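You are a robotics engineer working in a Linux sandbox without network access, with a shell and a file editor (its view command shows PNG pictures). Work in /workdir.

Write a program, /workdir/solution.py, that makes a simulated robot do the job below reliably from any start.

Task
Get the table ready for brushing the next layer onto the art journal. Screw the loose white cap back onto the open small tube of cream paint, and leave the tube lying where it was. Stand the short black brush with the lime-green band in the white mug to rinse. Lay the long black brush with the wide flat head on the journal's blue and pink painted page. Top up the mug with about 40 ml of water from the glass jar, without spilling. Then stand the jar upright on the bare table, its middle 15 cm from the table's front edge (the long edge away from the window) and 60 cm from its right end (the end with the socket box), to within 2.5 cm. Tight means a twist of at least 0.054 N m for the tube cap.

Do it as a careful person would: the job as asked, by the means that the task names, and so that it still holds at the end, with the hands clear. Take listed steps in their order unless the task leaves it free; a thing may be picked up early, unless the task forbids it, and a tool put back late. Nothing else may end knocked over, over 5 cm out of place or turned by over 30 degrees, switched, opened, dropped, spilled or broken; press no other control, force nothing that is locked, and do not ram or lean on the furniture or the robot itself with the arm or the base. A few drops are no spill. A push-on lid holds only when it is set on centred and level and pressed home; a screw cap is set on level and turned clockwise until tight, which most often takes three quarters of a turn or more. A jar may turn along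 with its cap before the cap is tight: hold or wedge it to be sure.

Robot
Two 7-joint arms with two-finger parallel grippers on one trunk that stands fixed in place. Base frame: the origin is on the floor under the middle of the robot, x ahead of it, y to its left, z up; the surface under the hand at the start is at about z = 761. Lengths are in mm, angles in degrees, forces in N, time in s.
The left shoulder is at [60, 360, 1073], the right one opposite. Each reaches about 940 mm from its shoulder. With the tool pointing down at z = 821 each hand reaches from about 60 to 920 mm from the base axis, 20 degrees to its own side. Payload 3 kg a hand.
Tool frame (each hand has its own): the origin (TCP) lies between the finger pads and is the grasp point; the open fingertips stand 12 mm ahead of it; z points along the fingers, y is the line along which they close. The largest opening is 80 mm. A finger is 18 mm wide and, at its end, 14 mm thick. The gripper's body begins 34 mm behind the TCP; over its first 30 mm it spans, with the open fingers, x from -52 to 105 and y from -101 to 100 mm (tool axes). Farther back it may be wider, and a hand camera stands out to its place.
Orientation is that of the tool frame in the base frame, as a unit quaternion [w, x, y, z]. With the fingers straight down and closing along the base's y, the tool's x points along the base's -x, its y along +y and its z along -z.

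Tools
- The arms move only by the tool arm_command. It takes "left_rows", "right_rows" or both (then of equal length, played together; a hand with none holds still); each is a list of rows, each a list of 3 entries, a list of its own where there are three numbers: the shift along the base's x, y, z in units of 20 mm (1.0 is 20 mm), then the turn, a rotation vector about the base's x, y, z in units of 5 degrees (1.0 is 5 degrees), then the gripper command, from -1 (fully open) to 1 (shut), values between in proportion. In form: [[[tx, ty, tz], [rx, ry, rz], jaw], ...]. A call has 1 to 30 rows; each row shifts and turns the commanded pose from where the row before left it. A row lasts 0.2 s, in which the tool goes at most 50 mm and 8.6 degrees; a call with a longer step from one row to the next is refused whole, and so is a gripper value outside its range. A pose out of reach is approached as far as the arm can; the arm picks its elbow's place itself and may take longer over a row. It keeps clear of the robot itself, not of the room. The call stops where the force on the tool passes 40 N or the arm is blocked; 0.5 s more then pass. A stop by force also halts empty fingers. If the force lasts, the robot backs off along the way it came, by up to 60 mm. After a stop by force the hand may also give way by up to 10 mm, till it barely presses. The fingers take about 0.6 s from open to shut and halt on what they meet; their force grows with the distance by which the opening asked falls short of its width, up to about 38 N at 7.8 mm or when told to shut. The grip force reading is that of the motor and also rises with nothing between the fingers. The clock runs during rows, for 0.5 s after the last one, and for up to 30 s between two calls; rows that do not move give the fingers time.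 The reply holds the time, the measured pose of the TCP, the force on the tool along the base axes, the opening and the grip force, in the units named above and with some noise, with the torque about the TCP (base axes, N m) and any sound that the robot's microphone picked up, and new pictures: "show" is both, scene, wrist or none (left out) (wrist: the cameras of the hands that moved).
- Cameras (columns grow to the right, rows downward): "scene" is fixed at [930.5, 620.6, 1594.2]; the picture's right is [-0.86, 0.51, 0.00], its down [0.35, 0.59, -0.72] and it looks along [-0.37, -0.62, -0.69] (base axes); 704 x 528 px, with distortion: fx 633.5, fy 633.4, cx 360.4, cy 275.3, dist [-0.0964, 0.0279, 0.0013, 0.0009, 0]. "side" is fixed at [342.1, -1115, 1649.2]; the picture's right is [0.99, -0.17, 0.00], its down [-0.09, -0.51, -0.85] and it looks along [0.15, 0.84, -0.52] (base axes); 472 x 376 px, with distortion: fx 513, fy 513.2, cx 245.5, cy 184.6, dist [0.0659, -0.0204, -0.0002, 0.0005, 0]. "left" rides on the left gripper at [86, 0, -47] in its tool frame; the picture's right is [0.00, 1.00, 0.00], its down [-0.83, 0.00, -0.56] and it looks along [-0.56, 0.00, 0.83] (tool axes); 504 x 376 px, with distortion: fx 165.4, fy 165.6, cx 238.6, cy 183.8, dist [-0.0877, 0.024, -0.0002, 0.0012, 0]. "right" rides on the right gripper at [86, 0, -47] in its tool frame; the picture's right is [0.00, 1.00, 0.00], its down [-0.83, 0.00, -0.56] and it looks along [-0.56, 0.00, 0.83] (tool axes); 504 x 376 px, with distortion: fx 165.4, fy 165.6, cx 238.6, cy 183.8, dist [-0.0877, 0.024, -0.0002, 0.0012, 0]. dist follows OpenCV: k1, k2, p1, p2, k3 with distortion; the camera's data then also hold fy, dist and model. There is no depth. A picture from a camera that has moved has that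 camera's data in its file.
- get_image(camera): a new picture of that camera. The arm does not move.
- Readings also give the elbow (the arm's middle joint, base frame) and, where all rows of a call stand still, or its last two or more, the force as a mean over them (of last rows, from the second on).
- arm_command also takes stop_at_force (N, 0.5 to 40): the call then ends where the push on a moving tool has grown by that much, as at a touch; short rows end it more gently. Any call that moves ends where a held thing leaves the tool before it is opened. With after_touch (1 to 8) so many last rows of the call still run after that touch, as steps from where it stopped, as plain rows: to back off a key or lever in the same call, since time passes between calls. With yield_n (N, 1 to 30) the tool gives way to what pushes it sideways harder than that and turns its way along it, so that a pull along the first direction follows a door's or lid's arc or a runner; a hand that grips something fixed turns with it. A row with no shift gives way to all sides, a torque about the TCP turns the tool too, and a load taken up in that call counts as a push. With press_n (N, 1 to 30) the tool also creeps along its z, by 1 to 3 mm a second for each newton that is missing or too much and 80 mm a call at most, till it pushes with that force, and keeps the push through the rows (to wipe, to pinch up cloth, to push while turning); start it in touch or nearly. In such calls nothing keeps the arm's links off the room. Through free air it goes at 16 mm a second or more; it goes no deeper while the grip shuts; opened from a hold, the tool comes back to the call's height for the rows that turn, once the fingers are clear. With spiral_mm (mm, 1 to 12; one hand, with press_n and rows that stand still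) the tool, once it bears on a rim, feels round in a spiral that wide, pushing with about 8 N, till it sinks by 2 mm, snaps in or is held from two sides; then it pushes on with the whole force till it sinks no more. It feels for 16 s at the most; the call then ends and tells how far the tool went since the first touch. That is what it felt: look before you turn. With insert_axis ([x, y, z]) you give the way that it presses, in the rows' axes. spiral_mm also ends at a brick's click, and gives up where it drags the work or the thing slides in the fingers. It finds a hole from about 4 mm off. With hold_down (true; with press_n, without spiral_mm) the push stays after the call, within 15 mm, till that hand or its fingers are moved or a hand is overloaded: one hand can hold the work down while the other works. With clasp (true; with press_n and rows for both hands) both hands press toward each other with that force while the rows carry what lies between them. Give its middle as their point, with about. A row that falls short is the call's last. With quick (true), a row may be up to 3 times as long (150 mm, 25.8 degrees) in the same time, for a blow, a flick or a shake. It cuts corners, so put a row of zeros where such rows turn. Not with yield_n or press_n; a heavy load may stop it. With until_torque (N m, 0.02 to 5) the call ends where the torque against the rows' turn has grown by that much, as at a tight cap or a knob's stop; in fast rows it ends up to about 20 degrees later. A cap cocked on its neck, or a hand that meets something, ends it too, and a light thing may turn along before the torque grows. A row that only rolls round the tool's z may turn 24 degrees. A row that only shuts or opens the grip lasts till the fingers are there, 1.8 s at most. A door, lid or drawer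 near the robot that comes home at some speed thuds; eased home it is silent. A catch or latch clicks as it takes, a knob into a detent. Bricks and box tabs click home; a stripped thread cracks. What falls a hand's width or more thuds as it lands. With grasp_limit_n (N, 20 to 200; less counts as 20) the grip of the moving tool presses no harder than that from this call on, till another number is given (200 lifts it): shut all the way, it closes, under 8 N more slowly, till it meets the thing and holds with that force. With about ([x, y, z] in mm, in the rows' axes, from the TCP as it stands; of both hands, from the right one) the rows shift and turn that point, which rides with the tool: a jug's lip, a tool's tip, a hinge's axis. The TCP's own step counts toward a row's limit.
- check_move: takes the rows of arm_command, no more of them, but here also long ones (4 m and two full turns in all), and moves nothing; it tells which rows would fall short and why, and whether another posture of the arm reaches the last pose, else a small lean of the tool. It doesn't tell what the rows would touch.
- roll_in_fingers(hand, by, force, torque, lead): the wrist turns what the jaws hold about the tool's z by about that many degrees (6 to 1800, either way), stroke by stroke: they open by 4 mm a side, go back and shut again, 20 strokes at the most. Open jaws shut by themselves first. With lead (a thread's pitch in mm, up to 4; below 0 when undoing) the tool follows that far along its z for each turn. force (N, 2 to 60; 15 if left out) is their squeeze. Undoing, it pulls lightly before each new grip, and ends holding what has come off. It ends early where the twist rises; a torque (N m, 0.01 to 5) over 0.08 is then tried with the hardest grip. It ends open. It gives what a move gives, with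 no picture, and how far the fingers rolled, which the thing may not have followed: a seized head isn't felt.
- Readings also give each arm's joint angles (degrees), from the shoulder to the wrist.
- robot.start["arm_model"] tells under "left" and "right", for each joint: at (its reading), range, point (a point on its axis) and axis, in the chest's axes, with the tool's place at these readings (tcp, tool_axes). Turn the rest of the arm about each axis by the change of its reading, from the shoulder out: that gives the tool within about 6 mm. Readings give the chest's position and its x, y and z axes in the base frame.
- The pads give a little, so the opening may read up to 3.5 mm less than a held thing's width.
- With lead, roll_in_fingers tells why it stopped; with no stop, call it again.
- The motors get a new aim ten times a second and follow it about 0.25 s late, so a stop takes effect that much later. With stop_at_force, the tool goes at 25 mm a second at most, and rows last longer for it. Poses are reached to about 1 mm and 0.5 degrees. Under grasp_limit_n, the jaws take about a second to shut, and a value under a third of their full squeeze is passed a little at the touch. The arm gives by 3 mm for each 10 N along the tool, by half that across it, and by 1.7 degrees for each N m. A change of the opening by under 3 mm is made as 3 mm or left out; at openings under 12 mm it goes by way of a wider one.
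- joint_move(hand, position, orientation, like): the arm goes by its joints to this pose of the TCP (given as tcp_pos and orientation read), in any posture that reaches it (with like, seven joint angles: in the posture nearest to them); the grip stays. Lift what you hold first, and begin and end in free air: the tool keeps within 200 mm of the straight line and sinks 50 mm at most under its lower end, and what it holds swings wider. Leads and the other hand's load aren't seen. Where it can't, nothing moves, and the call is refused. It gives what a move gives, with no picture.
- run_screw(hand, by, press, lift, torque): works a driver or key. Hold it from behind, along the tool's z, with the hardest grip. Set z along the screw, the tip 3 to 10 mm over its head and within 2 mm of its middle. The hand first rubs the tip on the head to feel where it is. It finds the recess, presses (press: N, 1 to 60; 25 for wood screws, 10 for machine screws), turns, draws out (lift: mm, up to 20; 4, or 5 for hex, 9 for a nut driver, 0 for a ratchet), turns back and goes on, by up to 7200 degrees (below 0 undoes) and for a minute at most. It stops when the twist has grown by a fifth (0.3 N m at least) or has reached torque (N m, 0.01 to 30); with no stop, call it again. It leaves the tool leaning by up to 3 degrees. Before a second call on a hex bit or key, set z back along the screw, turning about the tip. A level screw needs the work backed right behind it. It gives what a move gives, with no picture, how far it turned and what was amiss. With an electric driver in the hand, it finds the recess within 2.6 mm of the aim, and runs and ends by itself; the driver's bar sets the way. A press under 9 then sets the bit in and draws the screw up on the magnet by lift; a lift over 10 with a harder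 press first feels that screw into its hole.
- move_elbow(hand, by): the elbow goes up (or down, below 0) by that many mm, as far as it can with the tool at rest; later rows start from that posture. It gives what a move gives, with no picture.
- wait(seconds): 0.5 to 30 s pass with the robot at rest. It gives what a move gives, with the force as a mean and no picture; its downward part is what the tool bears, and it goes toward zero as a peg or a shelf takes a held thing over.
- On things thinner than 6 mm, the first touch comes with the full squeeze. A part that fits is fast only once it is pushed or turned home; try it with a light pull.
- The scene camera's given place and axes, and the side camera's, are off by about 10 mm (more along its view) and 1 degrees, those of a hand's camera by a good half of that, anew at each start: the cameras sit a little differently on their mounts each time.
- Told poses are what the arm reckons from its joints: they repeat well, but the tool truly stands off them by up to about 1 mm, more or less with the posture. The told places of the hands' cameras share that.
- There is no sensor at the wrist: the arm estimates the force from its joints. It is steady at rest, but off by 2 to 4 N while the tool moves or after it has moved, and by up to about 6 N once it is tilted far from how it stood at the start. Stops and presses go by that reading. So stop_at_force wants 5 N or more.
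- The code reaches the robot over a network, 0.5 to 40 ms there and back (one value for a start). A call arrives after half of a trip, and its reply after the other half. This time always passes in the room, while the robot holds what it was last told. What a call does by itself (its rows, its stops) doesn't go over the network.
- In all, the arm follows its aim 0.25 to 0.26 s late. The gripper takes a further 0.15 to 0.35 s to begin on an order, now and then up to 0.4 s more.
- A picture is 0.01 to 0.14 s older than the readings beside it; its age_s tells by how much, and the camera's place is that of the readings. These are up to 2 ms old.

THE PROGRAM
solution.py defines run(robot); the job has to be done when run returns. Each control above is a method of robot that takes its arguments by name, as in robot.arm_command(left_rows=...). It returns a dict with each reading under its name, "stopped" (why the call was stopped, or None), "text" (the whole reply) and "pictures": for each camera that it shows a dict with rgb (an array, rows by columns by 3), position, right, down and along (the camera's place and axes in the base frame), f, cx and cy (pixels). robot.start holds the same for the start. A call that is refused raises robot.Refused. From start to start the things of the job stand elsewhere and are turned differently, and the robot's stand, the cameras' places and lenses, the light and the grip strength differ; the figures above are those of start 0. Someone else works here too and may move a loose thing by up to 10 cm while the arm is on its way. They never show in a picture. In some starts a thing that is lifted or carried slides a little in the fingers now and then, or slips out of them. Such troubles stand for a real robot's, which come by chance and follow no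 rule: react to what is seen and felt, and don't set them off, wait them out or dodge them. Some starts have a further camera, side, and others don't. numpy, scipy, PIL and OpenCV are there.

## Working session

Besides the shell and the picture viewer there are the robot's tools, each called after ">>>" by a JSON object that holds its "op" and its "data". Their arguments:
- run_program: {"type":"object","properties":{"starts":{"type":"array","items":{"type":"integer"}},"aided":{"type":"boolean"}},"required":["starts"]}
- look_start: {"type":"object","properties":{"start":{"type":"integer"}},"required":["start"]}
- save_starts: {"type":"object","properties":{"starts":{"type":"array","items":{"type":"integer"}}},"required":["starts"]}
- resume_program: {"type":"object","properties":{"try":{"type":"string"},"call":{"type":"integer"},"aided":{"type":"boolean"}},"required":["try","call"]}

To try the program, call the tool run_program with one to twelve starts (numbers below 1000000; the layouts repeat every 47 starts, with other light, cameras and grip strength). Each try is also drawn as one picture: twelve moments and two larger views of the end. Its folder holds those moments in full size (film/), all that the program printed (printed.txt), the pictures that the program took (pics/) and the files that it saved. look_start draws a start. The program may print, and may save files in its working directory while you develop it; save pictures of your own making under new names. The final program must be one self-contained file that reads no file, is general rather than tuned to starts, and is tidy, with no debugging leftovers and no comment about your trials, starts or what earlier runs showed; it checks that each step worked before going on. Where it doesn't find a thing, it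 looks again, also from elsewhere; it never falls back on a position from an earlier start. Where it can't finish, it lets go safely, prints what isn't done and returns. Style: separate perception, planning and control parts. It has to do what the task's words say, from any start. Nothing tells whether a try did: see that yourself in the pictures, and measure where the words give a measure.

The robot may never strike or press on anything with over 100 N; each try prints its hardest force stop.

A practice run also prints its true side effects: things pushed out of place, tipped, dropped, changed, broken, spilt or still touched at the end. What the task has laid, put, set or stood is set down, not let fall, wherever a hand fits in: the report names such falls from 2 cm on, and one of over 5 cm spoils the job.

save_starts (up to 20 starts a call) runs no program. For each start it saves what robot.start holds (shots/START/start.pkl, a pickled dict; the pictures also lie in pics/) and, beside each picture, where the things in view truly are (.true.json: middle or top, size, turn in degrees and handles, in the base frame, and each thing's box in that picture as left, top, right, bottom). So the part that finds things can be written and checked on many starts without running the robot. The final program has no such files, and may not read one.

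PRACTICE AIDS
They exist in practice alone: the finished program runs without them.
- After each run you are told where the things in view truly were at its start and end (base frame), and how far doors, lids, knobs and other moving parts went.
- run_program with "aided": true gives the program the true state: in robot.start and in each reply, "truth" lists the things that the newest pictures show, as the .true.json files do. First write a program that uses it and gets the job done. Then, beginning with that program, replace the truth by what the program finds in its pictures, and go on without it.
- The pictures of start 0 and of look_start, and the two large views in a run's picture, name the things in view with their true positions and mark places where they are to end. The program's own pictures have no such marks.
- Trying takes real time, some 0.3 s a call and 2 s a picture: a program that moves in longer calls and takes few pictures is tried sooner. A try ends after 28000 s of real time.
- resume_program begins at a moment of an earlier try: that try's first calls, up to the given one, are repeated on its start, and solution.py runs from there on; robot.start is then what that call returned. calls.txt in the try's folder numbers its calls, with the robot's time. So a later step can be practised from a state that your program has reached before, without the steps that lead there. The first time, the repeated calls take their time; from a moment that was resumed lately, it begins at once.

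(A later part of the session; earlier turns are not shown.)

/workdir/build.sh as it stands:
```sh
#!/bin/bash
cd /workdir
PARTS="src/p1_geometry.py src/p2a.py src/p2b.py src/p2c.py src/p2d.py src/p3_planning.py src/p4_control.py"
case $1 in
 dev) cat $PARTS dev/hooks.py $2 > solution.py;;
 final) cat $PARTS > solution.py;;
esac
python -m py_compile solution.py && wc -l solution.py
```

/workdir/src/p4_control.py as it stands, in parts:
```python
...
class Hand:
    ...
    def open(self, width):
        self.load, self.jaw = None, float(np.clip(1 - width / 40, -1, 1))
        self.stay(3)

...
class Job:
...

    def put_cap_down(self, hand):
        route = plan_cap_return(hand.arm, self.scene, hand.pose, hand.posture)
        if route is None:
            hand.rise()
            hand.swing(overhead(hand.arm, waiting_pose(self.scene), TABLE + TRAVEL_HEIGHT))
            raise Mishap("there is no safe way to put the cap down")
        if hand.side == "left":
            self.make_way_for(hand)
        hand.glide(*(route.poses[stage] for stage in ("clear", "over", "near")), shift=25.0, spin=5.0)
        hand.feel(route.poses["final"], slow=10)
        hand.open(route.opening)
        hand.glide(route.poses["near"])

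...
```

```bash
cd /workdir && python - <<'E'
p='src/p4_control.py'; s=open(p).read()
s=s.replace('''    def put_cap_down(self, hand):
        route''','''    def put_cap_down(self, hand):
        """Sets the cap on the bare table. The right hand may be over the left one, so only the left waits for room."""
        route''')
open(p,'w').write(s)
E
./build.sh dev; cat src/p1_geometry.py src/p2a.py src/p2c.py
```

```text
2519 solution.py
"""Gets the table ready for the next layer of the art journal.

The file has four parts: shared geometry, perception (pictures to measurements), planning
(measurements to tool routes) and control (routes to robot calls, with a check after each step).
Lengths are in mm, angles in degrees, volumes in ml; poses are 4x4 matrices in the base frame.
"""
import copy
import itertools
from dataclasses import dataclass, field, replace

import cv2
import numpy as np
from scipy import ndimage
from scipy.optimize import brentq, least_squares
from scipy.spatial import cKDTree
from scipy.spatial.transform import Rotation

# ======================================================================================
# The job, the things and shared geometry
# ======================================================================================

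POUR_ML = 40.0
JAR_FROM_FRONT, JAR_FROM_RIGHT = 150.0, 600.0
CAP_TORQUE, CAP_LEAD = 0.1, 3.0
TABLE = 761.0

CAP_RADIUS, CAP_HEIGHT = 18.0, 19.0
TUBE_LENGTH, TUBE_RADIUS, TUBE_SLOPE = 132.0, 17.5, 7.5
MUG_RADIUS, MUG_BORE, MUG_HEIGHT, MUG_FLOOR, MUG_HANDLE = 43.0, 39.0, 97.0, 7.0, 76.0
JAR_RADIUS, JAR_NECK, JAR_HEIGHT = 35.5, 31.5, 128.0
JAR_RINGS = ((29.3, 126.6, 1.5), (31.6, 118.8, 1.2), (31.1, 113.7, 1.4))
WATER_RADIUS = 32.9
JAR_BORE = ((4.0, 33.0), (94.0, 33.0), (111.0, 28.0), (128.0, 28.0))
PAGE_LENGTH, PAGE_WIDTH, PAGE_HEIGHT = 210.0, 148.0, 10.0
BRUSH_LENGTH = {"short brush": 174.0, "long brush": 230.0}
BRUSH_RADIUS = {"short brush": 3.5, "long brush": 5.0}

THINGS = ("page", "mug", "jar", "tube", "cap", "long brush", "short brush")
SIDES = ("left", "right")
UP = np.array([0.0, 0.0, 1.0])
JAR_LIP = np.array([JAR_BORE[-1][1], 0.0, JAR_HEIGHT])
TOOL_DOWN = np.diag([-1.0, 1.0, -1.0])
CAMERA_ON_TOOL = np.array([86.0, 0.0, -47.0])


@dataclass(frozen=True)
class Spot:
    """Where a thing is on the table. The yaw points to its neck, bristles or handle."""
    x: float
    y: float
    yaw: float = 0.0

    @property
    def along(self):
        return heading(self.yaw)

    def point(self, z, ahead=0.0):
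        return np.array([self.x, self.y, 0.0]) + np.multiply.outer(z, UP) + np.multiply.outer(ahead, self.along)

    def distance(self, other):
        return float(np.hypot(self.x - other.x, self.y - other.y))

    def differs(self, other, reach=10.0, angle=15.0):
        return self.distance(other) > reach or abs(wrap(self.yaw - other.yaw)) > angle


@dataclass
class Scene:
    """All that is known of the table."""
    things: dict = field(default_factory=dict)
    clutter: np.ndarray = None
    capped: bool = False
    cap_upturned: bool = False
    standing_brush: np.ndarray = None
    jar_goal: Spot = None
    missed_pinches: list = field(default_factory=list)


def unit(v):
    v = np.asarray(v, float)
    return v / np.maximum(np.linalg.norm(v, axis=-1, keepdims=True), 1e-9)


def wrap(degrees):
    return (degrees + 180.0) % 360.0 - 180.0


def heading(yaw):
    a = np.radians(yaw)
    return np.stack([np.cos(a), np.sin(a), np.zeros_like(a)], -1)


def yaw_of(v):
    return np.degrees(np.arctan2(v[..., 1], v[..., 0]))


def rotation(vector):
    """Rotation matrices from rotation vectors in degrees."""
    vector = np.asarray(vector, float)
    return Rotation.from_rotvec(np.radians(vector).reshape(-1, 3)).as_matrix().reshape(vector.shape + (3,))


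def rotation_vector(matrix):
    return np.degrees(Rotation.from_matrix(matrix.reshape(-1, 3, 3)).as_rotvec()).reshape(matrix.shape[:-1])


def turn(axis, degrees):
    return rotation(np.asarray(axis, float) * np.asarray(degrees, float)[..., None])


def tool_axes(yaw=0.0, pitch=0.0, roll=0.0):
    """Fingers down, then leant towards the yaw by the pitch. At roll 0 the camera trails."""
    return turn(UP, yaw) @ turn([0, -1, 0], pitch) @ TOOL_DOWN @ turn(UP, roll)


def pose(position, axes):
    position = np.asarray(position, float)
    result = np.zeros(np.broadcast_shapes(position.shape[:-1], axes.shape[:-2]) + (4, 4))
    result[..., :3, :3], result[..., :3, 3], result[..., 3, 3] = axes, position, 1.0
    return result


def shifted(poses, offset):
    return pose(poses[..., :3, 3] + offset, poses[..., :3, :3])


def carried(poses, points):
    """Points given in the frame of the poses, in the base frame."""
    return points @ np.swapaxes(poses[..., :3, :3], -1, -2) + poses[..., None, :3, 3]


def difference(a, b):
    """The shift and the rotation vector that lead from pose a to pose b."""
    return b[..., :3, 3] - a[..., :3, 3], rotation_vector(b[..., :3, :3] @ np.swapaxes(a[..., :3, :3], -1, -2))


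def between(a, b, share):
    shift, spin = difference(a, b)
    return pose(a[..., :3, 3] + shift * share, rotation(spin * share) @ a[..., :3, :3])


def frame_of(spot):
    return pose(spot.point(0.0), turn(UP, spot.yaw))


def displacement(name, planned, found):
    """The move that takes a thing from its planned to its found spot; the turn of a round thing does not matter."""
    if name in ("cap", "mug", "jar"):
        found = replace(found, yaw=planned.yaw)
    return frame_of(found) @ np.linalg.inv(frame_of(planned))


def on_page(page, points, margin=0.0):
    local = (points[..., :2] - [page.x, page.y]) @ turn(UP, page.yaw)[:2, :2]
    return (np.abs(local) < [PAGE_LENGTH / 2 + margin, PAGE_WIDTH / 2 + margin]).all(-1)


def combinations(*choices):
    """One array for each list of choices; together they run through every combination."""
    return [grid.ravel() for grid in np.meshgrid(*map(np.asarray, choices), indexing="ij")]


def ring(radius, z, count=24):
    return heading(np.linspace(0, 360, count, endpoint=False)) * radius + UP * z


class Grid:
    """A square lattice over the table; rows run along x and columns along y."""

    def __init__(self, x0, x1, y0, y1, step):
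        self.origin, self.step = np.array([x0, y0], float), step
        self.shape = (int((x1 - x0) / step) + 1, int((y1 - y0) / step) + 1)

    @classmethod
    def around(cls, spot, reach, step):
        return cls(spot.x - reach, spot.x + reach, spot.y - reach, spot.y + reach, step)

    def points(self, z):
        xy = np.moveaxis(np.indices(self.shape), 0, -1) * self.step + self.origin
        return np.dstack([xy, np.full(self.shape, float(z))])

    def place(self, row, column):
        return np.stack([row, column], -1) * self.step + self.origin

    def cells(self, points):
        index = np.rint((points[..., :2] - self.origin) / self.step).astype(np.int32)
        return index[..., 0].clip(0, self.shape[0] - 1), index[..., 1].clip(0, self.shape[1] - 1)


CLUTTER_GRID = Grid(160, 1120, -720, 720, 4.0)


# ======================================================================================
# Perception
# ======================================================================================

WOOD_TINT, MUG_TINT = np.log([[1.22, 1.0, 0.72], [1.07, 1.0, 0.98]])


@dataclass
class Camera:
    """What is learnt about a hand's camera: its shift and turn on the mount, and its colour cast."""
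    mount: np.ndarray = field(default_factory=lambda: np.zeros(6))
    cast: np.ndarray = field(default_factory=lambda: np.zeros(3, np.float32))


class View:
    """A picture from a hand's camera, as logarithms of brightness, with the geometry to read it at 3D points."""

    def __init__(self, camera, picture, tool, opening):
        self.camera, self.tool, self.opening = camera, tool, opening
        self.matrix = np.array([[picture["f"], 0, picture["cx"]], [0, picture["fy"], picture["cy"]], [0, 0, 1.0]])
        self.distortion = np.array(picture["dist"], float)
        axes = np.transpose([picture["right"], picture["down"], picture["along"]])
        self.told = pose(picture["position"], Rotation.from_matrix(axes).as_matrix())
        self.raw = np.log(picture["rgb"].astype(np.float32) + 12)
        self.adjust()

    def place(self, mount):
        self.pose = self.told @ pose(mount[:3], rotation(mount[3:]))
        self.centre = self.pose[:3, 3]

    def adjust(self):
        """Applies what is known of the camera, and blanks out the gripper."""
        self.place(self.camera.mount)
        self.image = np.dstack([self.raw - self.camera.cast, np.zeros(self.raw.shape[:2], np.float32)]).astype(np.float32)
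        self.image[:2] = self.image[-2:] = self.image[:, :2] = self.image[:, -2:] = np.nan
        for side in (-1, 1):
            pad, link = ([(x, side * (self.opening / 2 + y), z) for x in (-11, 11) for y, z in outline]
                         for outline in (((-1, 13), (15, 13), (-1, -12), (19, -12)), ((2, -10), (19, -10), (10, -36), (42, -36))))
            self.blank(carried(self.tool, np.array(pad)))
            self.blank(carried(self.tool, np.array(link)))
        self.image[int(self.project(carried(self.tool, np.array([[14.0, 0, -33]])))[0, 1]) - 8:] = np.nan

    def outline_mask(self, points, margin=0):
        mask = np.zeros(self.raw.shape[:2], np.uint8)
        pixels = self.project(points).reshape(-1, 2)
        pixels = pixels[np.isfinite(pixels[:, 0])]
        if len(pixels) > 2:
            hull = cv2.convexHull(np.rint(pixels).astype(np.int32))
            cv2.fillConvexPoly(mask, hull, 1)
            cv2.polylines(mask, [hull], True, 1, 2 * margin + 1)
        return mask > 0

    def blank(self, points, margin=4):
        self.image[self.outline_mask(points, margin)] = np.nan

    def project(self, points):
        """Pixels of points in the base frame; not a number for points behind the camera or far aside."""
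        local = (points - self.centre) @ self.pose[:3, :3]
        depth = np.where(local[..., 2] > 0.35 * np.hypot(local[..., 0], local[..., 1]), local[..., 2], np.nan)
        x, y = local[..., 0] / depth, local[..., 1] / depth
        k1, k2, p1, p2, k3 = self.distortion
        r2 = x * x + y * y
        radial = 1 + r2 * (k1 + r2 * (k2 + r2 * k3))
        bent = np.stack([x * radial + 2 * p1 * x * y + p2 * (r2 + 2 * x * x), y * radial + p1 * (r2 + 2 * y * y) + 2 * p2 * x * y], -1)
        return bent * self.matrix.diagonal()[:2] + self.matrix[:2, 2]

    def bearings(self, pixels):
        """Directions of the pixels in the camera's own frame."""
        flat = cv2.undistortPointsIter(np.asarray(pixels, float).reshape(-1, 1, 2), self.matrix, self.distortion, None, None, (3, 40, 1e-9))
        return np.hstack([flat[:, 0], np.ones((len(flat), 1))])

    def on_plane(self, bearings, z):
        rays = bearings @ self.pose[:3, :3].T
        return self.centre + rays * ((z - self.centre[2]) / rays[:, 2])[:, None]

    def colours(self, points):
        """The picture's colours at the points; not a number where they are hidden or out of view."""
        pixels = np.nan_to_num(self.project(points), nan=-9.0).astype(np.float32).reshape(-1, 2)
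        padded = np.resize(pixels, (len(pixels) // 1000 + 1, 1000, 2))
        values = cv2.remap(self.image, padded, None, cv2.INTER_LINEAR, borderValue=(np.nan,) * 4)
        return values.reshape(-1, 4)[:len(pixels), :3].reshape(points.shape)

    def sharpness(self, points):
        """Pixels for each mm of a level surface at the points, in the worse direction."""
        offset = self.centre - points
        return self.matrix[0, 0] * offset[..., 2] / (offset ** 2).sum(-1)


def blurred(image, sigma):
    """Gaussian blur that leaves out what is not a number."""
    known = np.isfinite(image)
    total, weight = (cv2.GaussianBlur(part.astype(np.float32), (0, 0), sigma) for part in (np.where(known, image, 0), known))
    return np.where(known, total / np.maximum(weight, 1e-6), np.nan)


def texture(view, points):
    colours = view.colours(points)
    colours[view.sharpness(points) < 0.17] = np.nan
    return blurred(colours, 0.7) - blurred(colours, 5)


def peak_offset(before, peak, after):
    return (before - after) / (2 * (before - 2 * peak + after) - 1e-9)


def matched_patches(first, second, reach, half=9):
    """Cells of one top view, and where the same patches lie in another."""
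    usable = cv2.erode((np.isfinite(first[..., 0]) & np.isfinite(second[..., 0])).astype(np.uint8), np.ones((2 * half + 5,) * 2),
                       borderValue=0)
    wide = half + reach
    first, second = np.nan_to_num(first), np.pad(np.nan_to_num(second), ((wide, wide), (wide, wide), (0, 0)))
    corners = cv2.goodFeaturesToTrack(first[..., 1].copy(), 90, 0.003, 12, mask=usable, blockSize=7) if usable.any() else None
    pairs = []
    for column, row in [] if corners is None else corners[:, 0].astype(int):
        fit = cv2.matchTemplate(second[row:row + 2 * wide + 1, column:column + 2 * wide + 1],
                                first[row - half:row + half + 1, column - half:column + half + 1], cv2.TM_CCOEFF_NORMED)
        i, j = np.unravel_index(fit.argmax(), fit.shape)
        if fit[i, j] > 0.75 and 0 < i < 2 * reach and 0 < j < 2 * reach:
            pairs.append((row, column, row + i - reach + peak_offset(*fit[i - 1:i + 2, j]), column + j - reach + peak_offset(*fit[i, j - 1:j + 2])))
    return np.array(pairs).reshape(-1, 4)


def calibrate(views):
    """Finds how the cameras sit on their mounts, such that all views show the same table."""
    cameras = list({id(view.camera): view.camera for view in views}.values())
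    slots = [6 * [id(camera) for camera in cameras].index(id(view.camera)) for view in views]
    grid = Grid(200, 1060, -700, 640, 1.6)
    state = np.concatenate([camera.mount for camera in cameras])
    doubt = np.array([6.0, 6, 6, 0.6, 0.6, 0.6] * len(cameras))

    def misfit(state):
        for view, slot in zip(views, slots):
            view.place(state[slot:slot + 6])
        gaps = [(a.on_plane(at_a, TABLE) - b.on_plane(at_b, TABLE))[:, :2].ravel() / grid.step for a, b, at_a, at_b in matches]
        return np.concatenate(gaps + [state / doubt])

    for reach, tolerance in ((17, 1.0), (5, 0.4)):
        tops, matches = [texture(view, grid.points(TABLE)) for view in views], []
        for (a, top_a), (b, top_b) in itertools.combinations(zip(views, tops), 2):
            pairs = matched_patches(top_a, top_b, reach)
            if len(pairs) > 4:
                matches.append([a, b] + [view.bearings(view.project(np.c_[grid.place(*cells.T), np.full(len(cells), TABLE)]))
                                         for view, cells in ((a, pairs[:, :2]), (b, pairs[:, 2:]))])
        state = least_squares(misfit, state, loss="cauchy", f_scale=tolerance).x
        misfit(state)
    for view, slot in zip(views, slots):
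        view.camera.mount = state[slot:slot + 6]
        view.adjust()


def balance_colours(views):
    """Sets each camera's colour cast so that the commonest colour near the robot, the wood, looks the same in all."""
    points = Grid(280, 460, -500, 500, 5.0).points(TABLE).reshape(-1, 3)
    for camera in {id(view.camera): view.camera for view in views}.values():
        colours = np.vstack([view.colours(points) for view in views if view.camera is camera])
        tints = colours[np.isfinite(colours[:, 0])] - colours[np.isfinite(colours[:, 0]), 1:2]
        camera.cast = (camera.cast + np.median(tints, 0) - WOOD_TINT).astype(np.float32)
    for view in views:
        view.adjust()


def likeness(colours, tint, tolerance):
    """From 1 for colours of this tint, however bright, down to 0 for others."""
    return np.exp(-((colours - colours[..., 1:2] - tint) ** 2).sum(-1) / tolerance ** 2)


def table_edge(views, inside, yaws, length, reach):
    """The first straight line, going from a point towards one of the yaws, at which the wood ends. Gives a spot on it."""
    depths, outward = np.arange(0.0, reach, 2), heading(yaws)[:, None, None]
    points = inside + depths[:, None, None] * outward + np.linspace(-0.5, 0.5, 24)[:, None] * length * heading(yaws + 90)[:, None, None]
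    layers = []
    for view in views:
        wood, inner, outer = (view.colours(points + offset * outward) for offset in (-14, -2.5, 2.5))
        step = likeness(wood, WOOD_TINT, 0.15) * np.tanh(1.5 * np.linalg.norm(inner - outer, axis=-1))
        layers.append(np.where(view.sharpness(points) > 0.14, step, np.nan))
    strength = ndimage.gaussian_filter1d(np.nan_to_num(median_of(np.array(layers))).mean(-1), 1.5, 1)
    if strength.max() < 0.1:
        return None
    first = np.argmax(strength.max(0) > 0.5 * strength.max())
    way, depth = np.unravel_index(strength[:, :first + 12].argmax(), (len(yaws), len(depths[:first + 12])))
    return Spot(*(inside + depths[depth] * heading(yaws[way]))[:2], yaws[way])


def find_jar_goal(views, page):
    front = table_edge(views, page.point(TABLE - 1) * [1, 0, 1] - X_AXIS * 150, 180 + np.arange(-8, 8.1, 0.5), 600, 450)
    if front is None:
        return None
    end = table_edge(views, front.point(TABLE - 1, -JAR_FROM_FRONT) + heading(front.yaw + 90) * 350, np.array([front.yaw + 90]), 220, 700)
    return end and Spot(*end.point(0.0, -JAR_FROM_RIGHT)[:2])


def handle_direction(views, mug):
    """The side on which the views show a thin grey loop beside the mug."""
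    loop = np.array([[48, 54, 61, 65, 67, 68, 67, 64, 60, 54], [0.0] * 10, [80, 80, 76, 70, 63, 55, 48, 40, 32, 27]]).T
    yaws = np.arange(-180.0, 180, 3)
    points, ridges = carried(pose(mug.point(TABLE), turn(UP, yaws)), loop), []
    for view in views:
        across = 8.5 * unit(np.cross(np.gradient(points, axis=1), points - view.centre))
        middle, left, right = (view.colours(points + side * across) for side in (0, -1, 1))
        ridge = np.linalg.norm(2 * middle - left - right, axis=-1) - np.linalg.norm(left - right, axis=-1)
        greyer = np.minimum((middle - left) @ VIOLET, (middle - right) @ VIOLET)
        support = likeness(middle, MUG_TINT, 0.1) * (np.tanh(3 * ridge) + np.tanh(3 * greyer))
        sight = points[..., None, :] + np.arange(0, 150, 6)[:, None] * unit(view.centre - points)[..., None, :] - mug.point(TABLE)
        hidden = ((np.linalg.norm(sight[..., :2], axis=-1) < MUG_RADIUS + 3) & (sight[..., 2] < MUG_HEIGHT + 3)).any(-1)
        ridges.append(np.where(hidden, np.nan, support * view.sharpness(points) ** 2))
    ridges = np.concatenate(ridges, 1)
    score = np.nansum(ridges - np.nanmedian(ridges), 1) / np.sqrt(np.isfinite(ridges).sum(1) + 4)
    return float(yaws[ndimage.gaussian_filter1d(score, 0.8, mode="wrap").argmax()])


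def height_map(views, hidden):
    """For each cell of the table, the height at which the views agree best on its colour.

    The hidden point sets are blanked out of the views.
    """
    views = [copy.copy(view) for view in views]
    for view in views:
        view.image = cv2.GaussianBlur(view.image, (0, 0), 0.6)
        for points in hidden:
            view.blank(points, 2)

    def layers(z):
        points = CLUTTER_GRID.points(TABLE + z)
        return np.array([np.where(view.sharpness(points)[..., None] > 0.16, view.colours(points), np.nan) for view in views])

    def discord(colours):
        return np.nansum(np.minimum(np.linalg.norm(colours - median_of(colours), axis=-1), 0.4), 0)

    ground = layers(0)
    exposures = median_of((ground - median_of(ground)).reshape(len(views), -1, 3).transpose(1, 0, 2))[:, None, None]
    ground -= exposures
    heights, gains = np.arange(0.0, 100, 6), []
    for z in heights:
        raised = layers(z) - exposures + 0 * ground
        gain = (discord(ground + 0 * raised) - discord(raised)) / (np.isfinite(raised[..., 0]).sum(0) + 1)
        gain -= 0.25 * np.nan_to_num(likeness(median_of(raised), WOOD_TINT, 0.15)) * (z > 0)
        gains.append(cv2.GaussianBlur(gain.astype(np.float32), (0, 0), 1.8) - 0.0009 * z - 0.008 * (z > 0))
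    best = heights[np.argmax(gains, 0)].astype(np.float32)
    return cv2.morphologyEx(cv2.medianBlur(best, 5), cv2.MORPH_OPEN, np.ones((3, 3)))


def find_clutter(views, scene):
    """The heights of whatever stands on the table besides the things of the job."""
    things, cells = scene.things, CLUTTER_GRID.points(0)[..., :2]
    heights = height_map(views, [things[name].point(TABLE) + np.vstack([ring(radius + 2, 0), ring(radius + 2, top)])
                                 for name, radius, top in (("mug", MUG_RADIUS, MUG_HEIGHT), ("jar", JAR_RADIUS, JAR_HEIGHT))])
    keep = (heights > 12) & (cells > [scene.jar_goal.x - JAR_FROM_FRONT + 40, scene.jar_goal.y - JAR_FROM_RIGHT]).all(-1)
    for name, spot in things.items():
        if name in BRUSH_LENGTH:
            keep &= (np.abs((cells - [spot.x, spot.y]) @ turn(UP, spot.yaw)[:2, :2]) > [BRUSH_LENGTH[name] / 2 + 14, 14]).any(-1)
        elif name != "page":
            keep &= LOOKS[name].outside(cells - [spot.x, spot.y], spot.yaw) > 22
    labels, _ = ndimage.label(keep)
    keep &= (np.bincount(labels.ravel()) > 30)[labels]
    return cv2.dilate(np.where(keep, heights + 6, 0).astype(np.float32), np.ones((3, 3)))
```

>>> {"op": "run_program", "data": {"starts": [138,104,75,37,128,40,56,102], "aided": true}}

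```text
start 138: the program ran to its end; ended at 811 s after 436 calls; force stops 0; side effects: none; picture: runs/058_start138/film.png
truly, at the start (base frame, mm): small cream paint tube middle [430.0, 180.0, 772.0], turned -90.0 degrees; lime-banded brush middle [638.0, 29.0, 766.0], turned 1.0 degrees; rinsing mug middle [909.0, -84.0, 810.0], turned 177.0 degrees; wide flat brush middle [559.0, -193.0, 767.0], turned 41.0 degrees; art journal middle [667.0, 122.0, 766.0], turned -89.0 degrees; water jar middle [832.0, -233.0, 825.0], turned -139.0 degrees; table front top [345.0, 100.0, 760.0], turned -90.0 degrees; clip lever middle [670.0, 201.0, 777.0], turned to -1.5 degrees (shut -31.0, open 30.0); bulldog clip middle [669.0, 210.0, 769.0], turned -89.0 degrees; painted page middle [667.0, 123.0, 771.0], turned to -0.0 degrees (shut 0.0, open 180.0); wide flat brush bristles middle [646.0, -117.0, 766.0], turned to 0.1 degrees (shut -45.0, open 45.0); cream paint dab middle [589.0, -62.0, 765.0], slid to -0.0 (shut 0.0, open 1.0); tube cap middle [743.0, 258.0, 779.0], turned 100.0 degrees; large pink paint tube middle [682.0, 287.0, 774.0], turned -82.0 degrees; heat tool switch middle [736.0, -371.0, 816.0], slid to 0.0 (shut 0.0, open 12.0); peach paint dab middle [615.0, -68.0, 765.0], slid to -0.0 (shut 0.0, open 1.0)
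truly, at the end (base frame, mm): small cream paint tube middle [430.0, 179.0, 772.0], turned -90.0 degrees; lime-banded brush middle [906.0, -39.0, 849.0], turned -92.0 degrees; rinsing mug middle [909.0, -84.0, 810.0], turned 177.0 degrees; wide flat brush middle [674.0, 120.0, 777.0], turned -154.0 degrees; art journal middle [668.0, 121.0, 766.0], turned -89.0 degrees; water jar middle [370.0, -147.0, 824.0], turned -48.0 degrees; table front top [345.0, 100.0, 760.0], turned -90.0 degrees; white canvas board middle [562.0, 630.0, 761.0], turned -87.0 degrees; ribbon offcut middle [573.0, 371.0, 762.0], its own corners [[555.0, 388.0, 762.0], [578.0, 350.0, 762.0], [591.0, 355.0, 762.0], [568.0, 393.0, 762.0]], 100% lying open
truly, parts that move: clip lever turns from -31 (shut) to 30 (open) degrees: -1.5 at the start, -31 to -1.4 on the way, -31 at the end; painted page turns from 0 (shut) to 180 (open) degrees: -0 at the start, -0 to -0 on the way, -0 at the end; wide flat brush bristles turns from -45 (shut) to 45 (open) degrees: 0.1 at the start, -2.2 to 0.1 on the way, 0.1 at the end; cream paint dab slides from 0 (shut) to 1 (open) mm: -0 at the start, -0 to -0 on the way, -0 at the end; heat tool switch slides from 0 (shut) to 12 (open) mm: 0 at the start, 0 to 0 on the way, 0 at the end; peach paint dab slides from 0 (shut) to 1 (open) mm: -0 at the start, -0 to -0 on the way, -0 at the end; lime-banded brush bristles turns from -45 (shut) to 45 (open) degrees: 0.1 at the start, 0 to 0.2 on the way, 0.2 at the end; pink paint dab slides from 0 (shut) to 1 (open) mm: -0 at the start, -0 to -0 on the way, -0 at the end
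  STOP 61 arm_command stopped in row 12 (right hand): the held thing left the tool; the commanded pose is now the measured one
trouble: the cap slipped out of the fingers
  STOP 155 roll_in_fingers the twist at the wrist rose to the torque asked for
trouble: the fingers did not get hold of the short brush
  dbg owed 40.0 223.6
  dbg owed 0.5 184.1
all done
cpu 145

start 104: the program ran to its end; ended at 514 s after 277 calls; force stops 0; side effects: none; picture: runs/058_start104/film.png
truly, at the start (base frame, mm): small cream paint tube middle [480.0, 130.0, 772.0], turned -90.0 degrees; lime-banded brush middle [688.0, -21.0, 766.0], turned 1.0 degrees; rinsing mug middle [883.0, -45.0, 810.0], turned -100.0 degrees; wide flat brush middle [776.0, -218.0, 767.0], turned -170.0 degrees; art journal middle [717.0, 72.0, 766.0], turned -89.0 degrees; water jar middle [952.0, -262.0, 825.0], turned 91.0 degrees; table front top [395.0, 50.0, 760.0], turned -90.0 degrees; clip lever middle [720.0, 151.0, 777.0], turned to -1.5 degrees (shut -31.0, open 30.0); bulldog clip middle [719.0, 160.0, 769.0], turned -89.0 degrees; large pink paint tube middle [732.0, 237.0, 774.0], turned -82.0 degrees; painted page middle [717.0, 73.0, 771.0], turned to -0.0 degrees (shut 0.0, open 180.0); pink grid ruler middle [574.0, 179.0, 762.0], turned -91.0 degrees; tube cap middle [793.0, 208.0, 779.0], turned 100.0 degrees; large peach paint tube middle [736.0, 290.0, 774.0], turned -90.0 degrees; nozzle cap middle [824.0, 251.0, 783.0], turned -82.0 degrees; ribbon offcut middle [623.0, 321.0, 762.0], its own corners [[605.0, 338.0, 762.0], [628.0, 300.0, 762.0], [641.0, 305.0, 762.0], [618.0, 343.0, 762.0]], 100% lying open
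truly, at the end (base frame, mm): small cream paint tube middle [480.0, 129.0, 772.0], turned -90.0 degrees; lime-banded brush middle [869.0, -20.0, 843.0], turned -93.0 degrees; rinsing mug middle [883.0, -45.0, 810.0], turned -100.0 degrees; wide flat brush middle [727.0, 73.0, 777.0], turned -154.0 degrees; art journal middle [717.0, 72.0, 766.0], turned -89.0 degrees; water jar middle [420.0, -194.0, 824.0], turned 170.0 degrees; table front top [395.0, 50.0, 760.0], turned -90.0 degrees; white canvas board middle [612.0, 580.0, 761.0], turned -87.0 degrees
truly, parts that move: clip lever turns from -31 (shut) to 30 (open) degrees: -1.5 at the start, -31 to -1.5 on the way, -31 at the end; painted page turns from 0 (shut) to 180 (open) degrees: -0 at the start, -0 to -0 on the way, -0 at the end; cream paint dab slides from 0 (shut) to 1 (open) mm: -0 at the start, -0 to -0 on the way, -0 at the end; lime-banded brush bristles turns from -45 (shut) to 45 (open) degrees: 0.1 at the start, -0.5 to 0.1 on the way, -0.4 at the end; wide flat brush bristles turns from -45 (shut) to 45 (open) degrees: 0.1 at the start, -0.6 to 0.1 on the way, 0.1 at the end; peach paint dab slides from 0 (shut) to 1 (open) mm: -0 at the start, -0 to -0 on the way, -0 at the end; pink paint dab slides from 0 (shut) to 1 (open) mm: -0 at the start, -0 to -0 on the way, -0 at the end; red paint dab slides from 0 (shut) to 1 (open) mm: -0 at the start, -0 to -0 on the way, -0 at the end
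  STOP 92 roll_in_fingers the twist at the wrist rose to the torque asked for
  dbg follow relocate mug lost Spot(x=865.5999999999999, y=-41.3, yaw=-12.0)
  dbg owed 40.0 199.0
  dbg owed -4.5 154.4
all done
cpu 69

start 75: the program ran to its end; ended at 920 s after 536 calls; force stops 0; side effects: none; picture: runs/058_start75/film.png
truly, at the start (base frame, mm): small cream paint tube middle [480.0, 80.0, 772.0], turned -90.0 degrees; lime-banded brush middle [688.0, -71.0, 766.0], turned 1.0 degrees; rinsing mug middle [883.0, -95.0, 810.0], turned -100.0 degrees; wide flat brush middle [798.0, -279.0, 767.0], turned -3.0 degrees; art journal middle [717.0, 22.0, 766.0], turned -89.0 degrees; water jar middle [867.0, -190.0, 825.0], turned -112.0 degrees; table front top [395.0, 0.0, 760.0], turned -90.0 degrees; cream paint dab middle [639.0, -162.0, 765.0], slid to -0.0 (shut 0.0, open 1.0); peach paint dab middle [665.0, -168.0, 765.0], slid to -0.0 (shut 0.0, open 1.0); pink paint dab middle [686.0, -171.0, 765.0], slid to -0.0 (shut 0.0, open 1.0); pink grid ruler middle [574.0, 129.0, 762.0], turned -91.0 degrees; tube cap middle [450.0, -60.0, 769.0], turned -90.0 degrees; ribbon offcut middle [623.0, 271.0, 762.0], its own corners [[605.0, 288.0, 762.0], [628.0, 250.0, 762.0], [641.0, 255.0, 762.0], [618.0, 293.0, 762.0]], 100% lying open; red paint dab middle [713.0, -171.0, 765.0], slid to -0.0 (shut 0.0, open 1.0); paint palette middle [709.0, -156.0, 762.0], turned -92.0 degrees
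truly, at the end (base frame, mm): small cream paint tube middle [470.0, 78.0, 772.0], turned -90.0 degrees; lime-banded brush middle [868.0, -70.0, 843.0], turned -93.0 degrees; rinsing mug middle [883.0, -95.0, 810.0], turned -100.0 degrees; wide flat brush middle [725.0, 14.0, 777.0], turned -161.0 degrees; art journal middle [717.0, 22.0, 766.0], turned -89.0 degrees; water jar middle [420.0, -249.0, 824.0], turned -41.0 degrees; table front top [395.0, 0.0, 760.0], turned -90.0 degrees; white canvas board middle [612.0, 530.0, 761.0], turned -87.0 degrees
truly, parts that move: cream paint dab slides from 0 (shut) to 1 (open) mm: -0 at the start, -0 to -0 on the way, -0 at the end; peach paint dab slides from 0 (shut) to 1 (open) mm: -0 at the start, -0 to -0 on the way, -0 at the end; pink paint dab slides from 0 (shut) to 1 (open) mm: -0 at the start, -0 to -0 on the way, -0 at the end; red paint dab slides from 0 (shut) to 1 (open) mm: -0 at the start, -0 to -0 on the way, -0 at the end; clip lever turns from -31 (shut) to 30 (open) degrees: -1.5 at the start, -31 to -1.5 on the way, -31 at the end; painted page turns from 0 (shut) to 180 (open) degrees: -0 at the start, -0 to -0 on the way, -0 at the end; heat tool switch slides from 0 (shut) to 12 (open) mm: 0 at the start, 0 to 0 on the way, 0 at the end; wide flat brush bristles turns from -45 (shut) to 45 (open) degrees: 0.1 at the start, -1.3 to 0.1 on the way, 0.1 at the end
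  STOP 76 arm_command stopped in row 6 (left hand): the held thing left the tool; the commanded pose is now the measured one
trouble: the tube slipped out of the fingers
  STOP 176 roll_in_fingers the twist at the wrist rose to the torque asked for
  dbg owed 40.0 192.6
  STOP 310 arm_command stopped in row 6 (right hand): the held thing left the tool; the commanded pose is now the measured one
trouble: the jar slid in the fingers
trouble: the jar had to be stood down on the way
  dbg owed 40.0 192.6
trouble: the jar slid in the fingers
trouble: the jar had to be stood down on the way
  dbg owed 40.4 193.0
  dbg owed -2.8 149.8
all done
cpu 114

start 37: the program ran to its end; ended at 618 s after 344 calls; force stops 0; side effects: none; picture: runs/058_start37/film.png
truly, at the start (base frame, mm): small cream paint tube middle [430.0, 180.0, 772.0], turned -90.0 degrees; lime-banded brush middle [638.0, 29.0, 766.0], turned 1.0 degrees; rinsing mug middle [859.0, 18.0, 810.0], turned 89.0 degrees; wide flat brush middle [629.0, -155.0, 767.0], turned -3.0 degrees; art journal middle [667.0, 122.0, 766.0], turned -89.0 degrees; water jar middle [918.0, -212.0, 825.0], turned -74.0 degrees; table front top [345.0, 100.0, 760.0], turned -90.0 degrees; pink grid ruler middle [524.0, 229.0, 762.0], turned -91.0 degrees; clip lever middle [670.0, 201.0, 777.0], turned to -1.5 degrees (shut -31.0, open 30.0); heat tool switch middle [736.0, -371.0, 816.0], slid to 0.0 (shut 0.0, open 12.0); bulldog clip middle [669.0, 210.0, 769.0], turned -89.0 degrees; large pink paint tube middle [682.0, 287.0, 774.0], turned -82.0 degrees; painted page middle [667.0, 123.0, 771.0], turned to -0.0 degrees (shut 0.0, open 180.0); ribbon offcut middle [573.0, 371.0, 762.0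], its own corners [[555.0, 388.0, 762.0], [578.0, 350.0, 762.0], [591.0, 355.0, 762.0], [568.0, 393.0, 762.0]], 100% lying open; tube cap middle [743.0, 258.0, 779.0], turned 100.0 degrees; large peach paint tube middle [686.0, 340.0, 774.0], turned -90.0 degrees
truly, at the end (base frame, mm): small cream paint tube middle [430.0, 179.0, 772.0], turned -91.0 degrees; lime-banded brush middle [889.0, 36.0, 843.0], turned -126.0 degrees; rinsing mug middle [859.0, 18.0, 810.0], turned 89.0 degrees; wide flat brush middle [658.0, 121.0, 777.0], turned 26.0 degrees; art journal middle [667.0, 122.0, 766.0], turned -89.0 degrees; water jar middle [372.0, -147.0, 824.0], turned 26.0 degrees; table front top [345.0, 100.0, 760.0], turned -90.0 degrees; white canvas board middle [562.0, 630.0, 761.0], turned -87.0 degrees; ribbon offcut middle [573.0, 371.0, 762.0], its own corners [[555.0, 388.0, 762.0], [578.0, 350.0, 762.0], [591.0, 355.0, 762.0], [568.0, 393.0, 762.0]], 100% lying open
truly, parts that move: clip lever turns from -31 (shut) to 30 (open) degrees: -1.5 at the start, -31 to -1.4 on the way, -1.5 at the end; heat tool switch slides from 0 (shut) to 12 (open) mm: 0 at the start, 0 to 0 on the way, 0 at the end; painted page turns from 0 (shut) to 180 (open) degrees: -0 at the start, -0 to -0 on the way, -0 at the end; cream paint dab slides from 0 (shut) to 1 (open) mm: -0 at the start, -0 to -0 on the way, -0 at the end; lime-banded brush bristles turns from -45 (shut) to 45 (open) degrees: 0.1 at the start, -0.4 to 0.1 on the way, -0.4 at the end; peach paint dab slides from 0 (shut) to 1 (open) mm: -0 at the start, -0 to -0 on the way, -0 at the end; pink paint dab slides from 0 (shut) to 1 (open) mm: -0 at the start, -0 to -0 on the way, -0 at the end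; red paint dab slides from 0 (shut) to 1 (open) mm: -0 at the start, -0 to -0 on the way, -0 at the end
  dbg follow relocate mug lost Spot(x=876.7, y=18.0, yaw=-180.0)
  STOP 92 roll_in_fingers the twist at the wrist rose to the torque asked for
  dbg follow relocate mug lost Spot(x=876.7, y=18.0, yaw=-180.0)
  dbg owed 40.0 198.1
  dbg owed 15.8 173.9
  dbg owed -4.5 153.6
all done
cpu 112

start 128: the program ran to its end; ended at 806 s after 449 calls; force stops 0; side effects: none; picture: runs/058_start128/film.png
truly, at the start (base frame, mm): small cream paint tube middle [480.0, 80.0, 772.0], turned -90.0 degrees; lime-banded brush middle [688.0, -71.0, 766.0], turned 1.0 degrees; rinsing mug middle [936.0, -119.0, 810.0], turned -104.0 degrees; wide flat brush middle [796.0, -277.0, 767.0], turned -2.0 degrees; art journal middle [717.0, 22.0, 766.0], turned -89.0 degrees; water jar middle [966.0, -247.0, 825.0], turned 62.0 degrees; table front top [395.0, 0.0, 760.0], turned -90.0 degrees; pink grid ruler middle [574.0, 129.0, 762.0], turned -91.0 degrees; ribbon offcut middle [623.0, 271.0, 762.0], its own corners [[605.0, 288.0, 762.0], [628.0, 250.0, 762.0], [641.0, 255.0, 762.0], [618.0, 293.0, 762.0]], 100% lying open; large pink paint tube middle [732.0, 187.0, 774.0], turned -82.0 degrees; clip lever middle [720.0, 101.0, 777.0], turned to -1.5 degrees (shut -31.0, open 30.0); large peach paint tube middle [736.0, 240.0, 774.0], turned -90.0 degrees; bulldog clip middle [719.0, 110.0, 769.0], turned -89.0 degrees; cream paint dab middle [639.0, -162.0, 765.0], slid to -0.0 (shut 0.0, open 1.0); tube cap middle [450.0, -60.0, 769.0], turned -90.0 degrees; peach paint dab middle [665.0, -168.0, 765.0], slid to -0.0 (shut 0.0, open 1.0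)
truly, at the end (base frame, mm): small cream paint tube middle [481.0, 77.0, 772.0], turned -91.0 degrees; lime-banded brush middle [922.0, -94.0, 843.0], turned -93.0 degrees; rinsing mug middle [936.0, -119.0, 810.0], turned -104.0 degrees; wide flat brush middle [707.0, 21.0, 777.0], turned 27.0 degrees; art journal middle [718.0, 22.0, 766.0], turned -89.0 degrees; water jar middle [421.0, -244.0, 824.0], turned 132.0 degrees; table front top [395.0, 0.0, 760.0], turned -90.0 degrees; white canvas board middle [612.0, 530.0, 761.0], turned -87.0 degrees
truly, parts that move: clip lever turns from -31 (shut) to 30 (open) degrees: -1.5 at the start, -31 to -1.4 on the way, -1.5 at the end; cream paint dab slides from 0 (shut) to 1 (open) mm: -0 at the start, -0 to -0 on the way, -0 at the end; peach paint dab slides from 0 (shut) to 1 (open) mm: -0 at the start, -0 to -0 on the way, -0 at the end; painted page turns from 0 (shut) to 180 (open) degrees: -0 at the start, -0 to -0 on the way, -0 at the end; pink paint dab slides from 0 (shut) to 1 (open) mm: -0 at the start, -0 to -0 on the way, -0 at the end; red paint dab slides from 0 (shut) to 1 (open) mm: -0 at the start, -0 to -0 on the way, -0 at the end; heat tool switch slides from 0 (shut) to 12 (open) mm: 0 at the start, 0 to 0 on the way, 0 at the end; wide flat brush bristles turns from -45 (shut) to 45 (open) degrees: 0.1 at the start, -2.8 to 0.1 on the way, 0.1 at the end
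  STOP 60 arm_command stopped in row 7 (right hand): the held thing left the tool; the commanded pose is now the measured one
trouble: the cap slipped out of the fingers
  STOP 154 roll_in_fingers the twist at the wrist rose to the torque asked for
  dbg owed 40.0 219.3
trouble: the jar has swivelled between the pads
  dbg owed 37.5 216.8
  dbg owed -4.1 175.2
all done
cpu 112

start 40: the program ran to its end; ended at 652 s after 368 calls; force stops 0; side effects: none; picture: runs/058_start40/film.png
truly, at the start (base frame, mm): small cream paint tube middle [430.0, 80.0, 772.0], turned -90.0 degrees; lime-banded brush middle [638.0, -71.0, 766.0], turned 1.0 degrees; rinsing mug middle [833.0, -95.0, 810.0], turned -100.0 degrees; wide flat brush middle [558.0, -315.0, 767.0], turned 31.0 degrees; art journal middle [667.0, 22.0, 766.0], turned -89.0 degrees; water jar middle [738.0, -277.0, 825.0], turned -12.0 degrees; table front top [345.0, 0.0, 760.0], turned -90.0 degrees; clip lever middle [670.0, 101.0, 777.0], turned to -1.5 degrees (shut -31.0, open 30.0); bulldog clip middle [669.0, 110.0, 769.0], turned -89.0 degrees; large pink paint tube middle [682.0, 187.0, 774.0], turned -82.0 degrees; tube cap middle [743.0, 158.0, 779.0], turned 100.0 degrees; painted page middle [667.0, 23.0, 771.0], turned to -0.0 degrees (shut 0.0, open 180.0); pink grid ruler middle [524.0, 129.0, 762.0], turned -91.0 degrees; large peach paint tube middle [686.0, 240.0, 774.0], turned -90.0 degrees; nozzle cap middle [774.0, 201.0, 783.0], turned -82.0 degrees; nozzle cap middle [780.0, 240.0, 783.0], turned -90.0 degrees
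truly, at the end (base frame, mm): small cream paint tube middle [429.0, 68.0, 772.0], turned -94.0 degrees; lime-banded brush middle [836.0, -83.0, 843.0], turned -156.0 degrees; rinsing mug middle [833.0, -95.0, 810.0], turned -100.0 degrees; wide flat brush middle [657.0, 24.0, 777.0], turned 24.0 degrees; art journal middle [667.0, 22.0, 766.0], turned -89.0 degrees; water jar middle [372.0, -242.0, 824.0], turned -75.0 degrees; table front top [345.0, 0.0, 760.0], turned -90.0 degrees; white canvas board middle [562.0, 530.0, 761.0], turned -87.0 degrees; large white paint tube middle [578.0, 666.0, 773.0], turned -91.0 degrees
truly, parts that move: clip lever turns from -31 (shut) to 30 (open) degrees: -1.5 at the start, -31 to -1.2 on the way, -1.5 at the end; painted page turns from 0 (shut) to 180 (open) degrees: -0 at the start, -0 to -0 on the way, -0 at the end; wooden bristle brush bristles turns from -45 (shut) to 45 (open) degrees: 0 at the start, 0 to 0 on the way, 0 at the end; cream paint dab slides from 0 (shut) to 1 (open) mm: -0 at the start, -0 to -0 on the way, -0 at the end; peach paint dab slides from 0 (shut) to 1 (open) mm: -0 at the start, -0 to -0 on the way, -0 at the end; pink paint dab slides from 0 (shut) to 1 (open) mm: -0 at the start, -0 to -0 on the way, -0 at the end; wide flat brush bristles turns from -45 (shut) to 45 (open) degrees: 0.1 at the start, -2.6 to 0.1 on the way, 0.1 at the end; red paint dab slides from 0 (shut) to 1 (open) mm: -0 at the start, -0 to -0 on the way, -0 at the end
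  STOP 92 roll_in_fingers the twist at the wrist rose to the torque asked for
  MOVED small cream paint tube [431.0, 79.0, 779.0] -92.0 -> [429.0, 68.0, 772.0] -94.0 call 101 hands [17. -1.  0.] [ -80. -608.  332.]
  MOVED cap [498.0, 79.0, 782.0] -88.0 -> [495.0, 63.0, 781.0] -36.0 call 101 hands [-50.  -1.  -3.] [-148. -608.  329.]
  dbg follow relocate jar lost Spot(x=738.5, y=-277.7, yaw=0.0)
trouble: the short brush has swung in the fingers
  dbg owed 40.0 179.9
  dbg owed -0.3 139.6
all done
cpu 92

start 56: the program ran to its end; ended at 628 s after 344 calls; force stops 0; side effects: none; picture: runs/058_start56/film.png
truly, at the start (base frame, mm): small cream paint tube middle [480.0, 130.0, 772.0], turned -90.0 degrees; lime-banded brush middle [706.0, -260.0, 766.0], turned 23.0 degrees; rinsing mug middle [883.0, -45.0, 810.0], turned -100.0 degrees; wide flat brush middle [647.0, -191.0, 767.0], turned 0.0 degrees; art journal middle [717.0, 72.0, 766.0], turned -89.0 degrees; water jar middle [940.0, -167.0, 825.0], turned 153.0 degrees; table front top [395.0, 50.0, 760.0], turned -90.0 degrees; ribbon offcut middle [623.0, 321.0, 762.0], its own corners [[605.0, 338.0, 762.0], [629.0, 299.0, 762.0], [641.0, 304.0, 762.0], [618.0, 343.0, 762.0]], 100% lying open; pink grid ruler middle [574.0, 179.0, 762.0], turned -91.0 degrees; large pink paint tube middle [732.0, 237.0, 774.0], turned -82.0 degrees; clip lever middle [720.0, 151.0, 777.0], turned to -1.5 degrees (shut -31.0, open 30.0); large peach paint tube middle [736.0, 290.0, 774.0], turned -90.0 degrees; bulldog clip middle [719.0, 160.0, 769.0], turned -89.0 degrees; tube cap middle [793.0, 208.0, 779.0], turned 100.0 degrees; nozzle cap middle [824.0, 250.0, 783.0], turned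 -82.0 degrees; nozzle cap middle [830.0, 290.0, 783.0], turned -90.0 degrees
truly, at the end (base frame, mm): small cream paint tube middle [480.0, 129.0, 772.0], turned -91.0 degrees; lime-banded brush middle [867.0, -20.0, 843.0], turned -92.0 degrees; rinsing mug middle [883.0, -45.0, 810.0], turned -100.0 degrees; wide flat brush middle [708.0, 68.0, 777.0], turned 28.0 degrees; art journal middle [717.0, 71.0, 766.0], turned -89.0 degrees; water jar middle [418.0, -195.0, 824.0], turned -162.0 degrees; table front top [395.0, 50.0, 760.0], turned -90.0 degrees; white canvas board middle [612.0, 580.0, 761.0], turned -87.0 degrees
truly, parts that move: clip lever turns from -31 (shut) to 30 (open) degrees: -1.5 at the start, -31 to -1.5 on the way, -1.5 at the end; painted page turns from 0 (shut) to 180 (open) degrees: -0 at the start, -0 to -0 on the way, -0 at the end; cream paint dab slides from 0 (shut) to 1 (open) mm: -0 at the start, -0 to -0 on the way, -0 at the end; peach paint dab slides from 0 (shut) to 1 (open) mm: -0 at the start, -0 to -0 on the way, -0 at the end; pink paint dab slides from 0 (shut) to 1 (open) mm: -0 at the start, -0 to -0 on the way, -0 at the end; red paint dab slides from 0 (shut) to 1 (open) mm: -0 at the start, -0 to -0 on the way, -0 at the end; wide flat brush bristles turns from -45 (shut) to 45 (open) degrees: 0.1 at the start, -1.1 to 0.1 on the way, 0.1 at the end; heat tool switch slides from 0 (shut) to 12 (open) mm: 0 at the start, 0 to 0 on the way, 0 at the end
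  STOP 92 roll_in_fingers the twist at the wrist rose to the torque asked for
  dbg owed 40.0 191.8
  STOP 240 arm_command stopped in row 14 (right hand): the held thing left the tool; the commanded pose is now the measured one
trouble: the jar slid in the fingers
trouble: the jar had to be stood down on the way
  dbg owed -5.4 146.4
all done
cpu 83

start 102: the program ran to its end; ended at 660 s after 370 calls; force stops 0; side effects: none; picture: runs/058_start102/film.png
truly, at the start (base frame, mm): small cream paint tube middle [430.0, 130.0, 772.0], turned -90.0 degrees; lime-banded brush middle [709.0, -34.0, 766.0], turned 2.0 degrees; rinsing mug middle [894.0, -96.0, 810.0], turned 19.0 degrees; wide flat brush middle [615.0, -257.0, 767.0], turned -21.0 degrees; art journal middle [667.0, 72.0, 766.0], turned -89.0 degrees; water jar middle [772.0, -284.0, 825.0], turned 96.0 degrees; table front top [345.0, 50.0, 760.0], turned -90.0 degrees; clip lever middle [670.0, 151.0, 777.0], turned to -1.5 degrees (shut -31.0, open 30.0); painted page middle [667.0, 73.0, 771.0], turned to -0.0 degrees (shut 0.0, open 180.0); bulldog clip middle [669.0, 160.0, 769.0], turned -89.0 degrees; pink grid ruler middle [524.0, 179.0, 762.0], turned -91.0 degrees; heat tool switch middle [736.0, -421.0, 816.0], slid to 0.0 (shut 0.0, open 12.0); large pink paint tube middle [682.0, 237.0, 774.0], turned -82.0 degrees; tube cap middle [743.0, 208.0, 779.0], turned 100.0 degrees; large peach paint tube middle [686.0, 290.0, 774.0], turned -90.0 degrees; nozzle cap middle [774.0, 251.0, 783.0], turned -82.0 degrees
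truly, at the end (base frame, mm): small cream paint tube middle [430.0, 129.0, 772.0], turned -92.0 degrees; lime-banded brush middle [915.0, -97.0, 844.0], turned -120.0 degrees; rinsing mug middle [894.0, -96.0, 810.0], turned 19.0 degrees; wide flat brush middle [681.0, 73.0, 777.0], turned -155.0 degrees; art journal middle [667.0, 72.0, 766.0], turned -89.0 degrees; water jar middle [370.0, -195.0, 824.0], turned -176.0 degrees; table front top [345.0, 50.0, 760.0], turned -90.0 degrees; white canvas board middle [562.0, 580.0, 761.0], turned -87.0 degrees
truly, parts that move: clip lever turns from -31 (shut) to 30 (open) degrees: -1.5 at the start, -31 to -1.5 on the way, -31 at the end; painted page turns from 0 (shut) to 180 (open) degrees: -0 at the start, -0 to -0 on the way, -0 at the end; heat tool switch slides from 0 (shut) to 12 (open) mm: 0 at the start, 0 to 0 on the way, 0 at the end; lime-banded brush bristles turns from -45 (shut) to 45 (open) degrees: 0.1 at the start, -10.9 to 0.1 on the way, -0.5 at the end; cream paint dab slides from 0 (shut) to 1 (open) mm: -0 at the start, -0 to -0 on the way, -0 at the end; peach paint dab slides from 0 (shut) to 1 (open) mm: -0 at the start, -0 to -0 on the way, -0 at the end; pink paint dab slides from 0 (shut) to 1 (open) mm: -0 at the start, -0 to -0 on the way, -0 at the end; red paint dab slides from 0 (shut) to 1 (open) mm: -0 at the start, -0 to -0 on the way, -0 at the end
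  STOP 92 roll_in_fingers the twist at the wrist rose to the torque asked for
  dbg owed 40.0 227.8
  STOP 229 arm_command stopped in row 10 (right hand): the held thing left the tool; the commanded pose is now the measured one
trouble: the jar slid in the fingers
trouble: the jar had to be stood down on the way
  dbg owed 40.9 228.7
  dbg owed -4.6 183.2
all done
cpu 90
```

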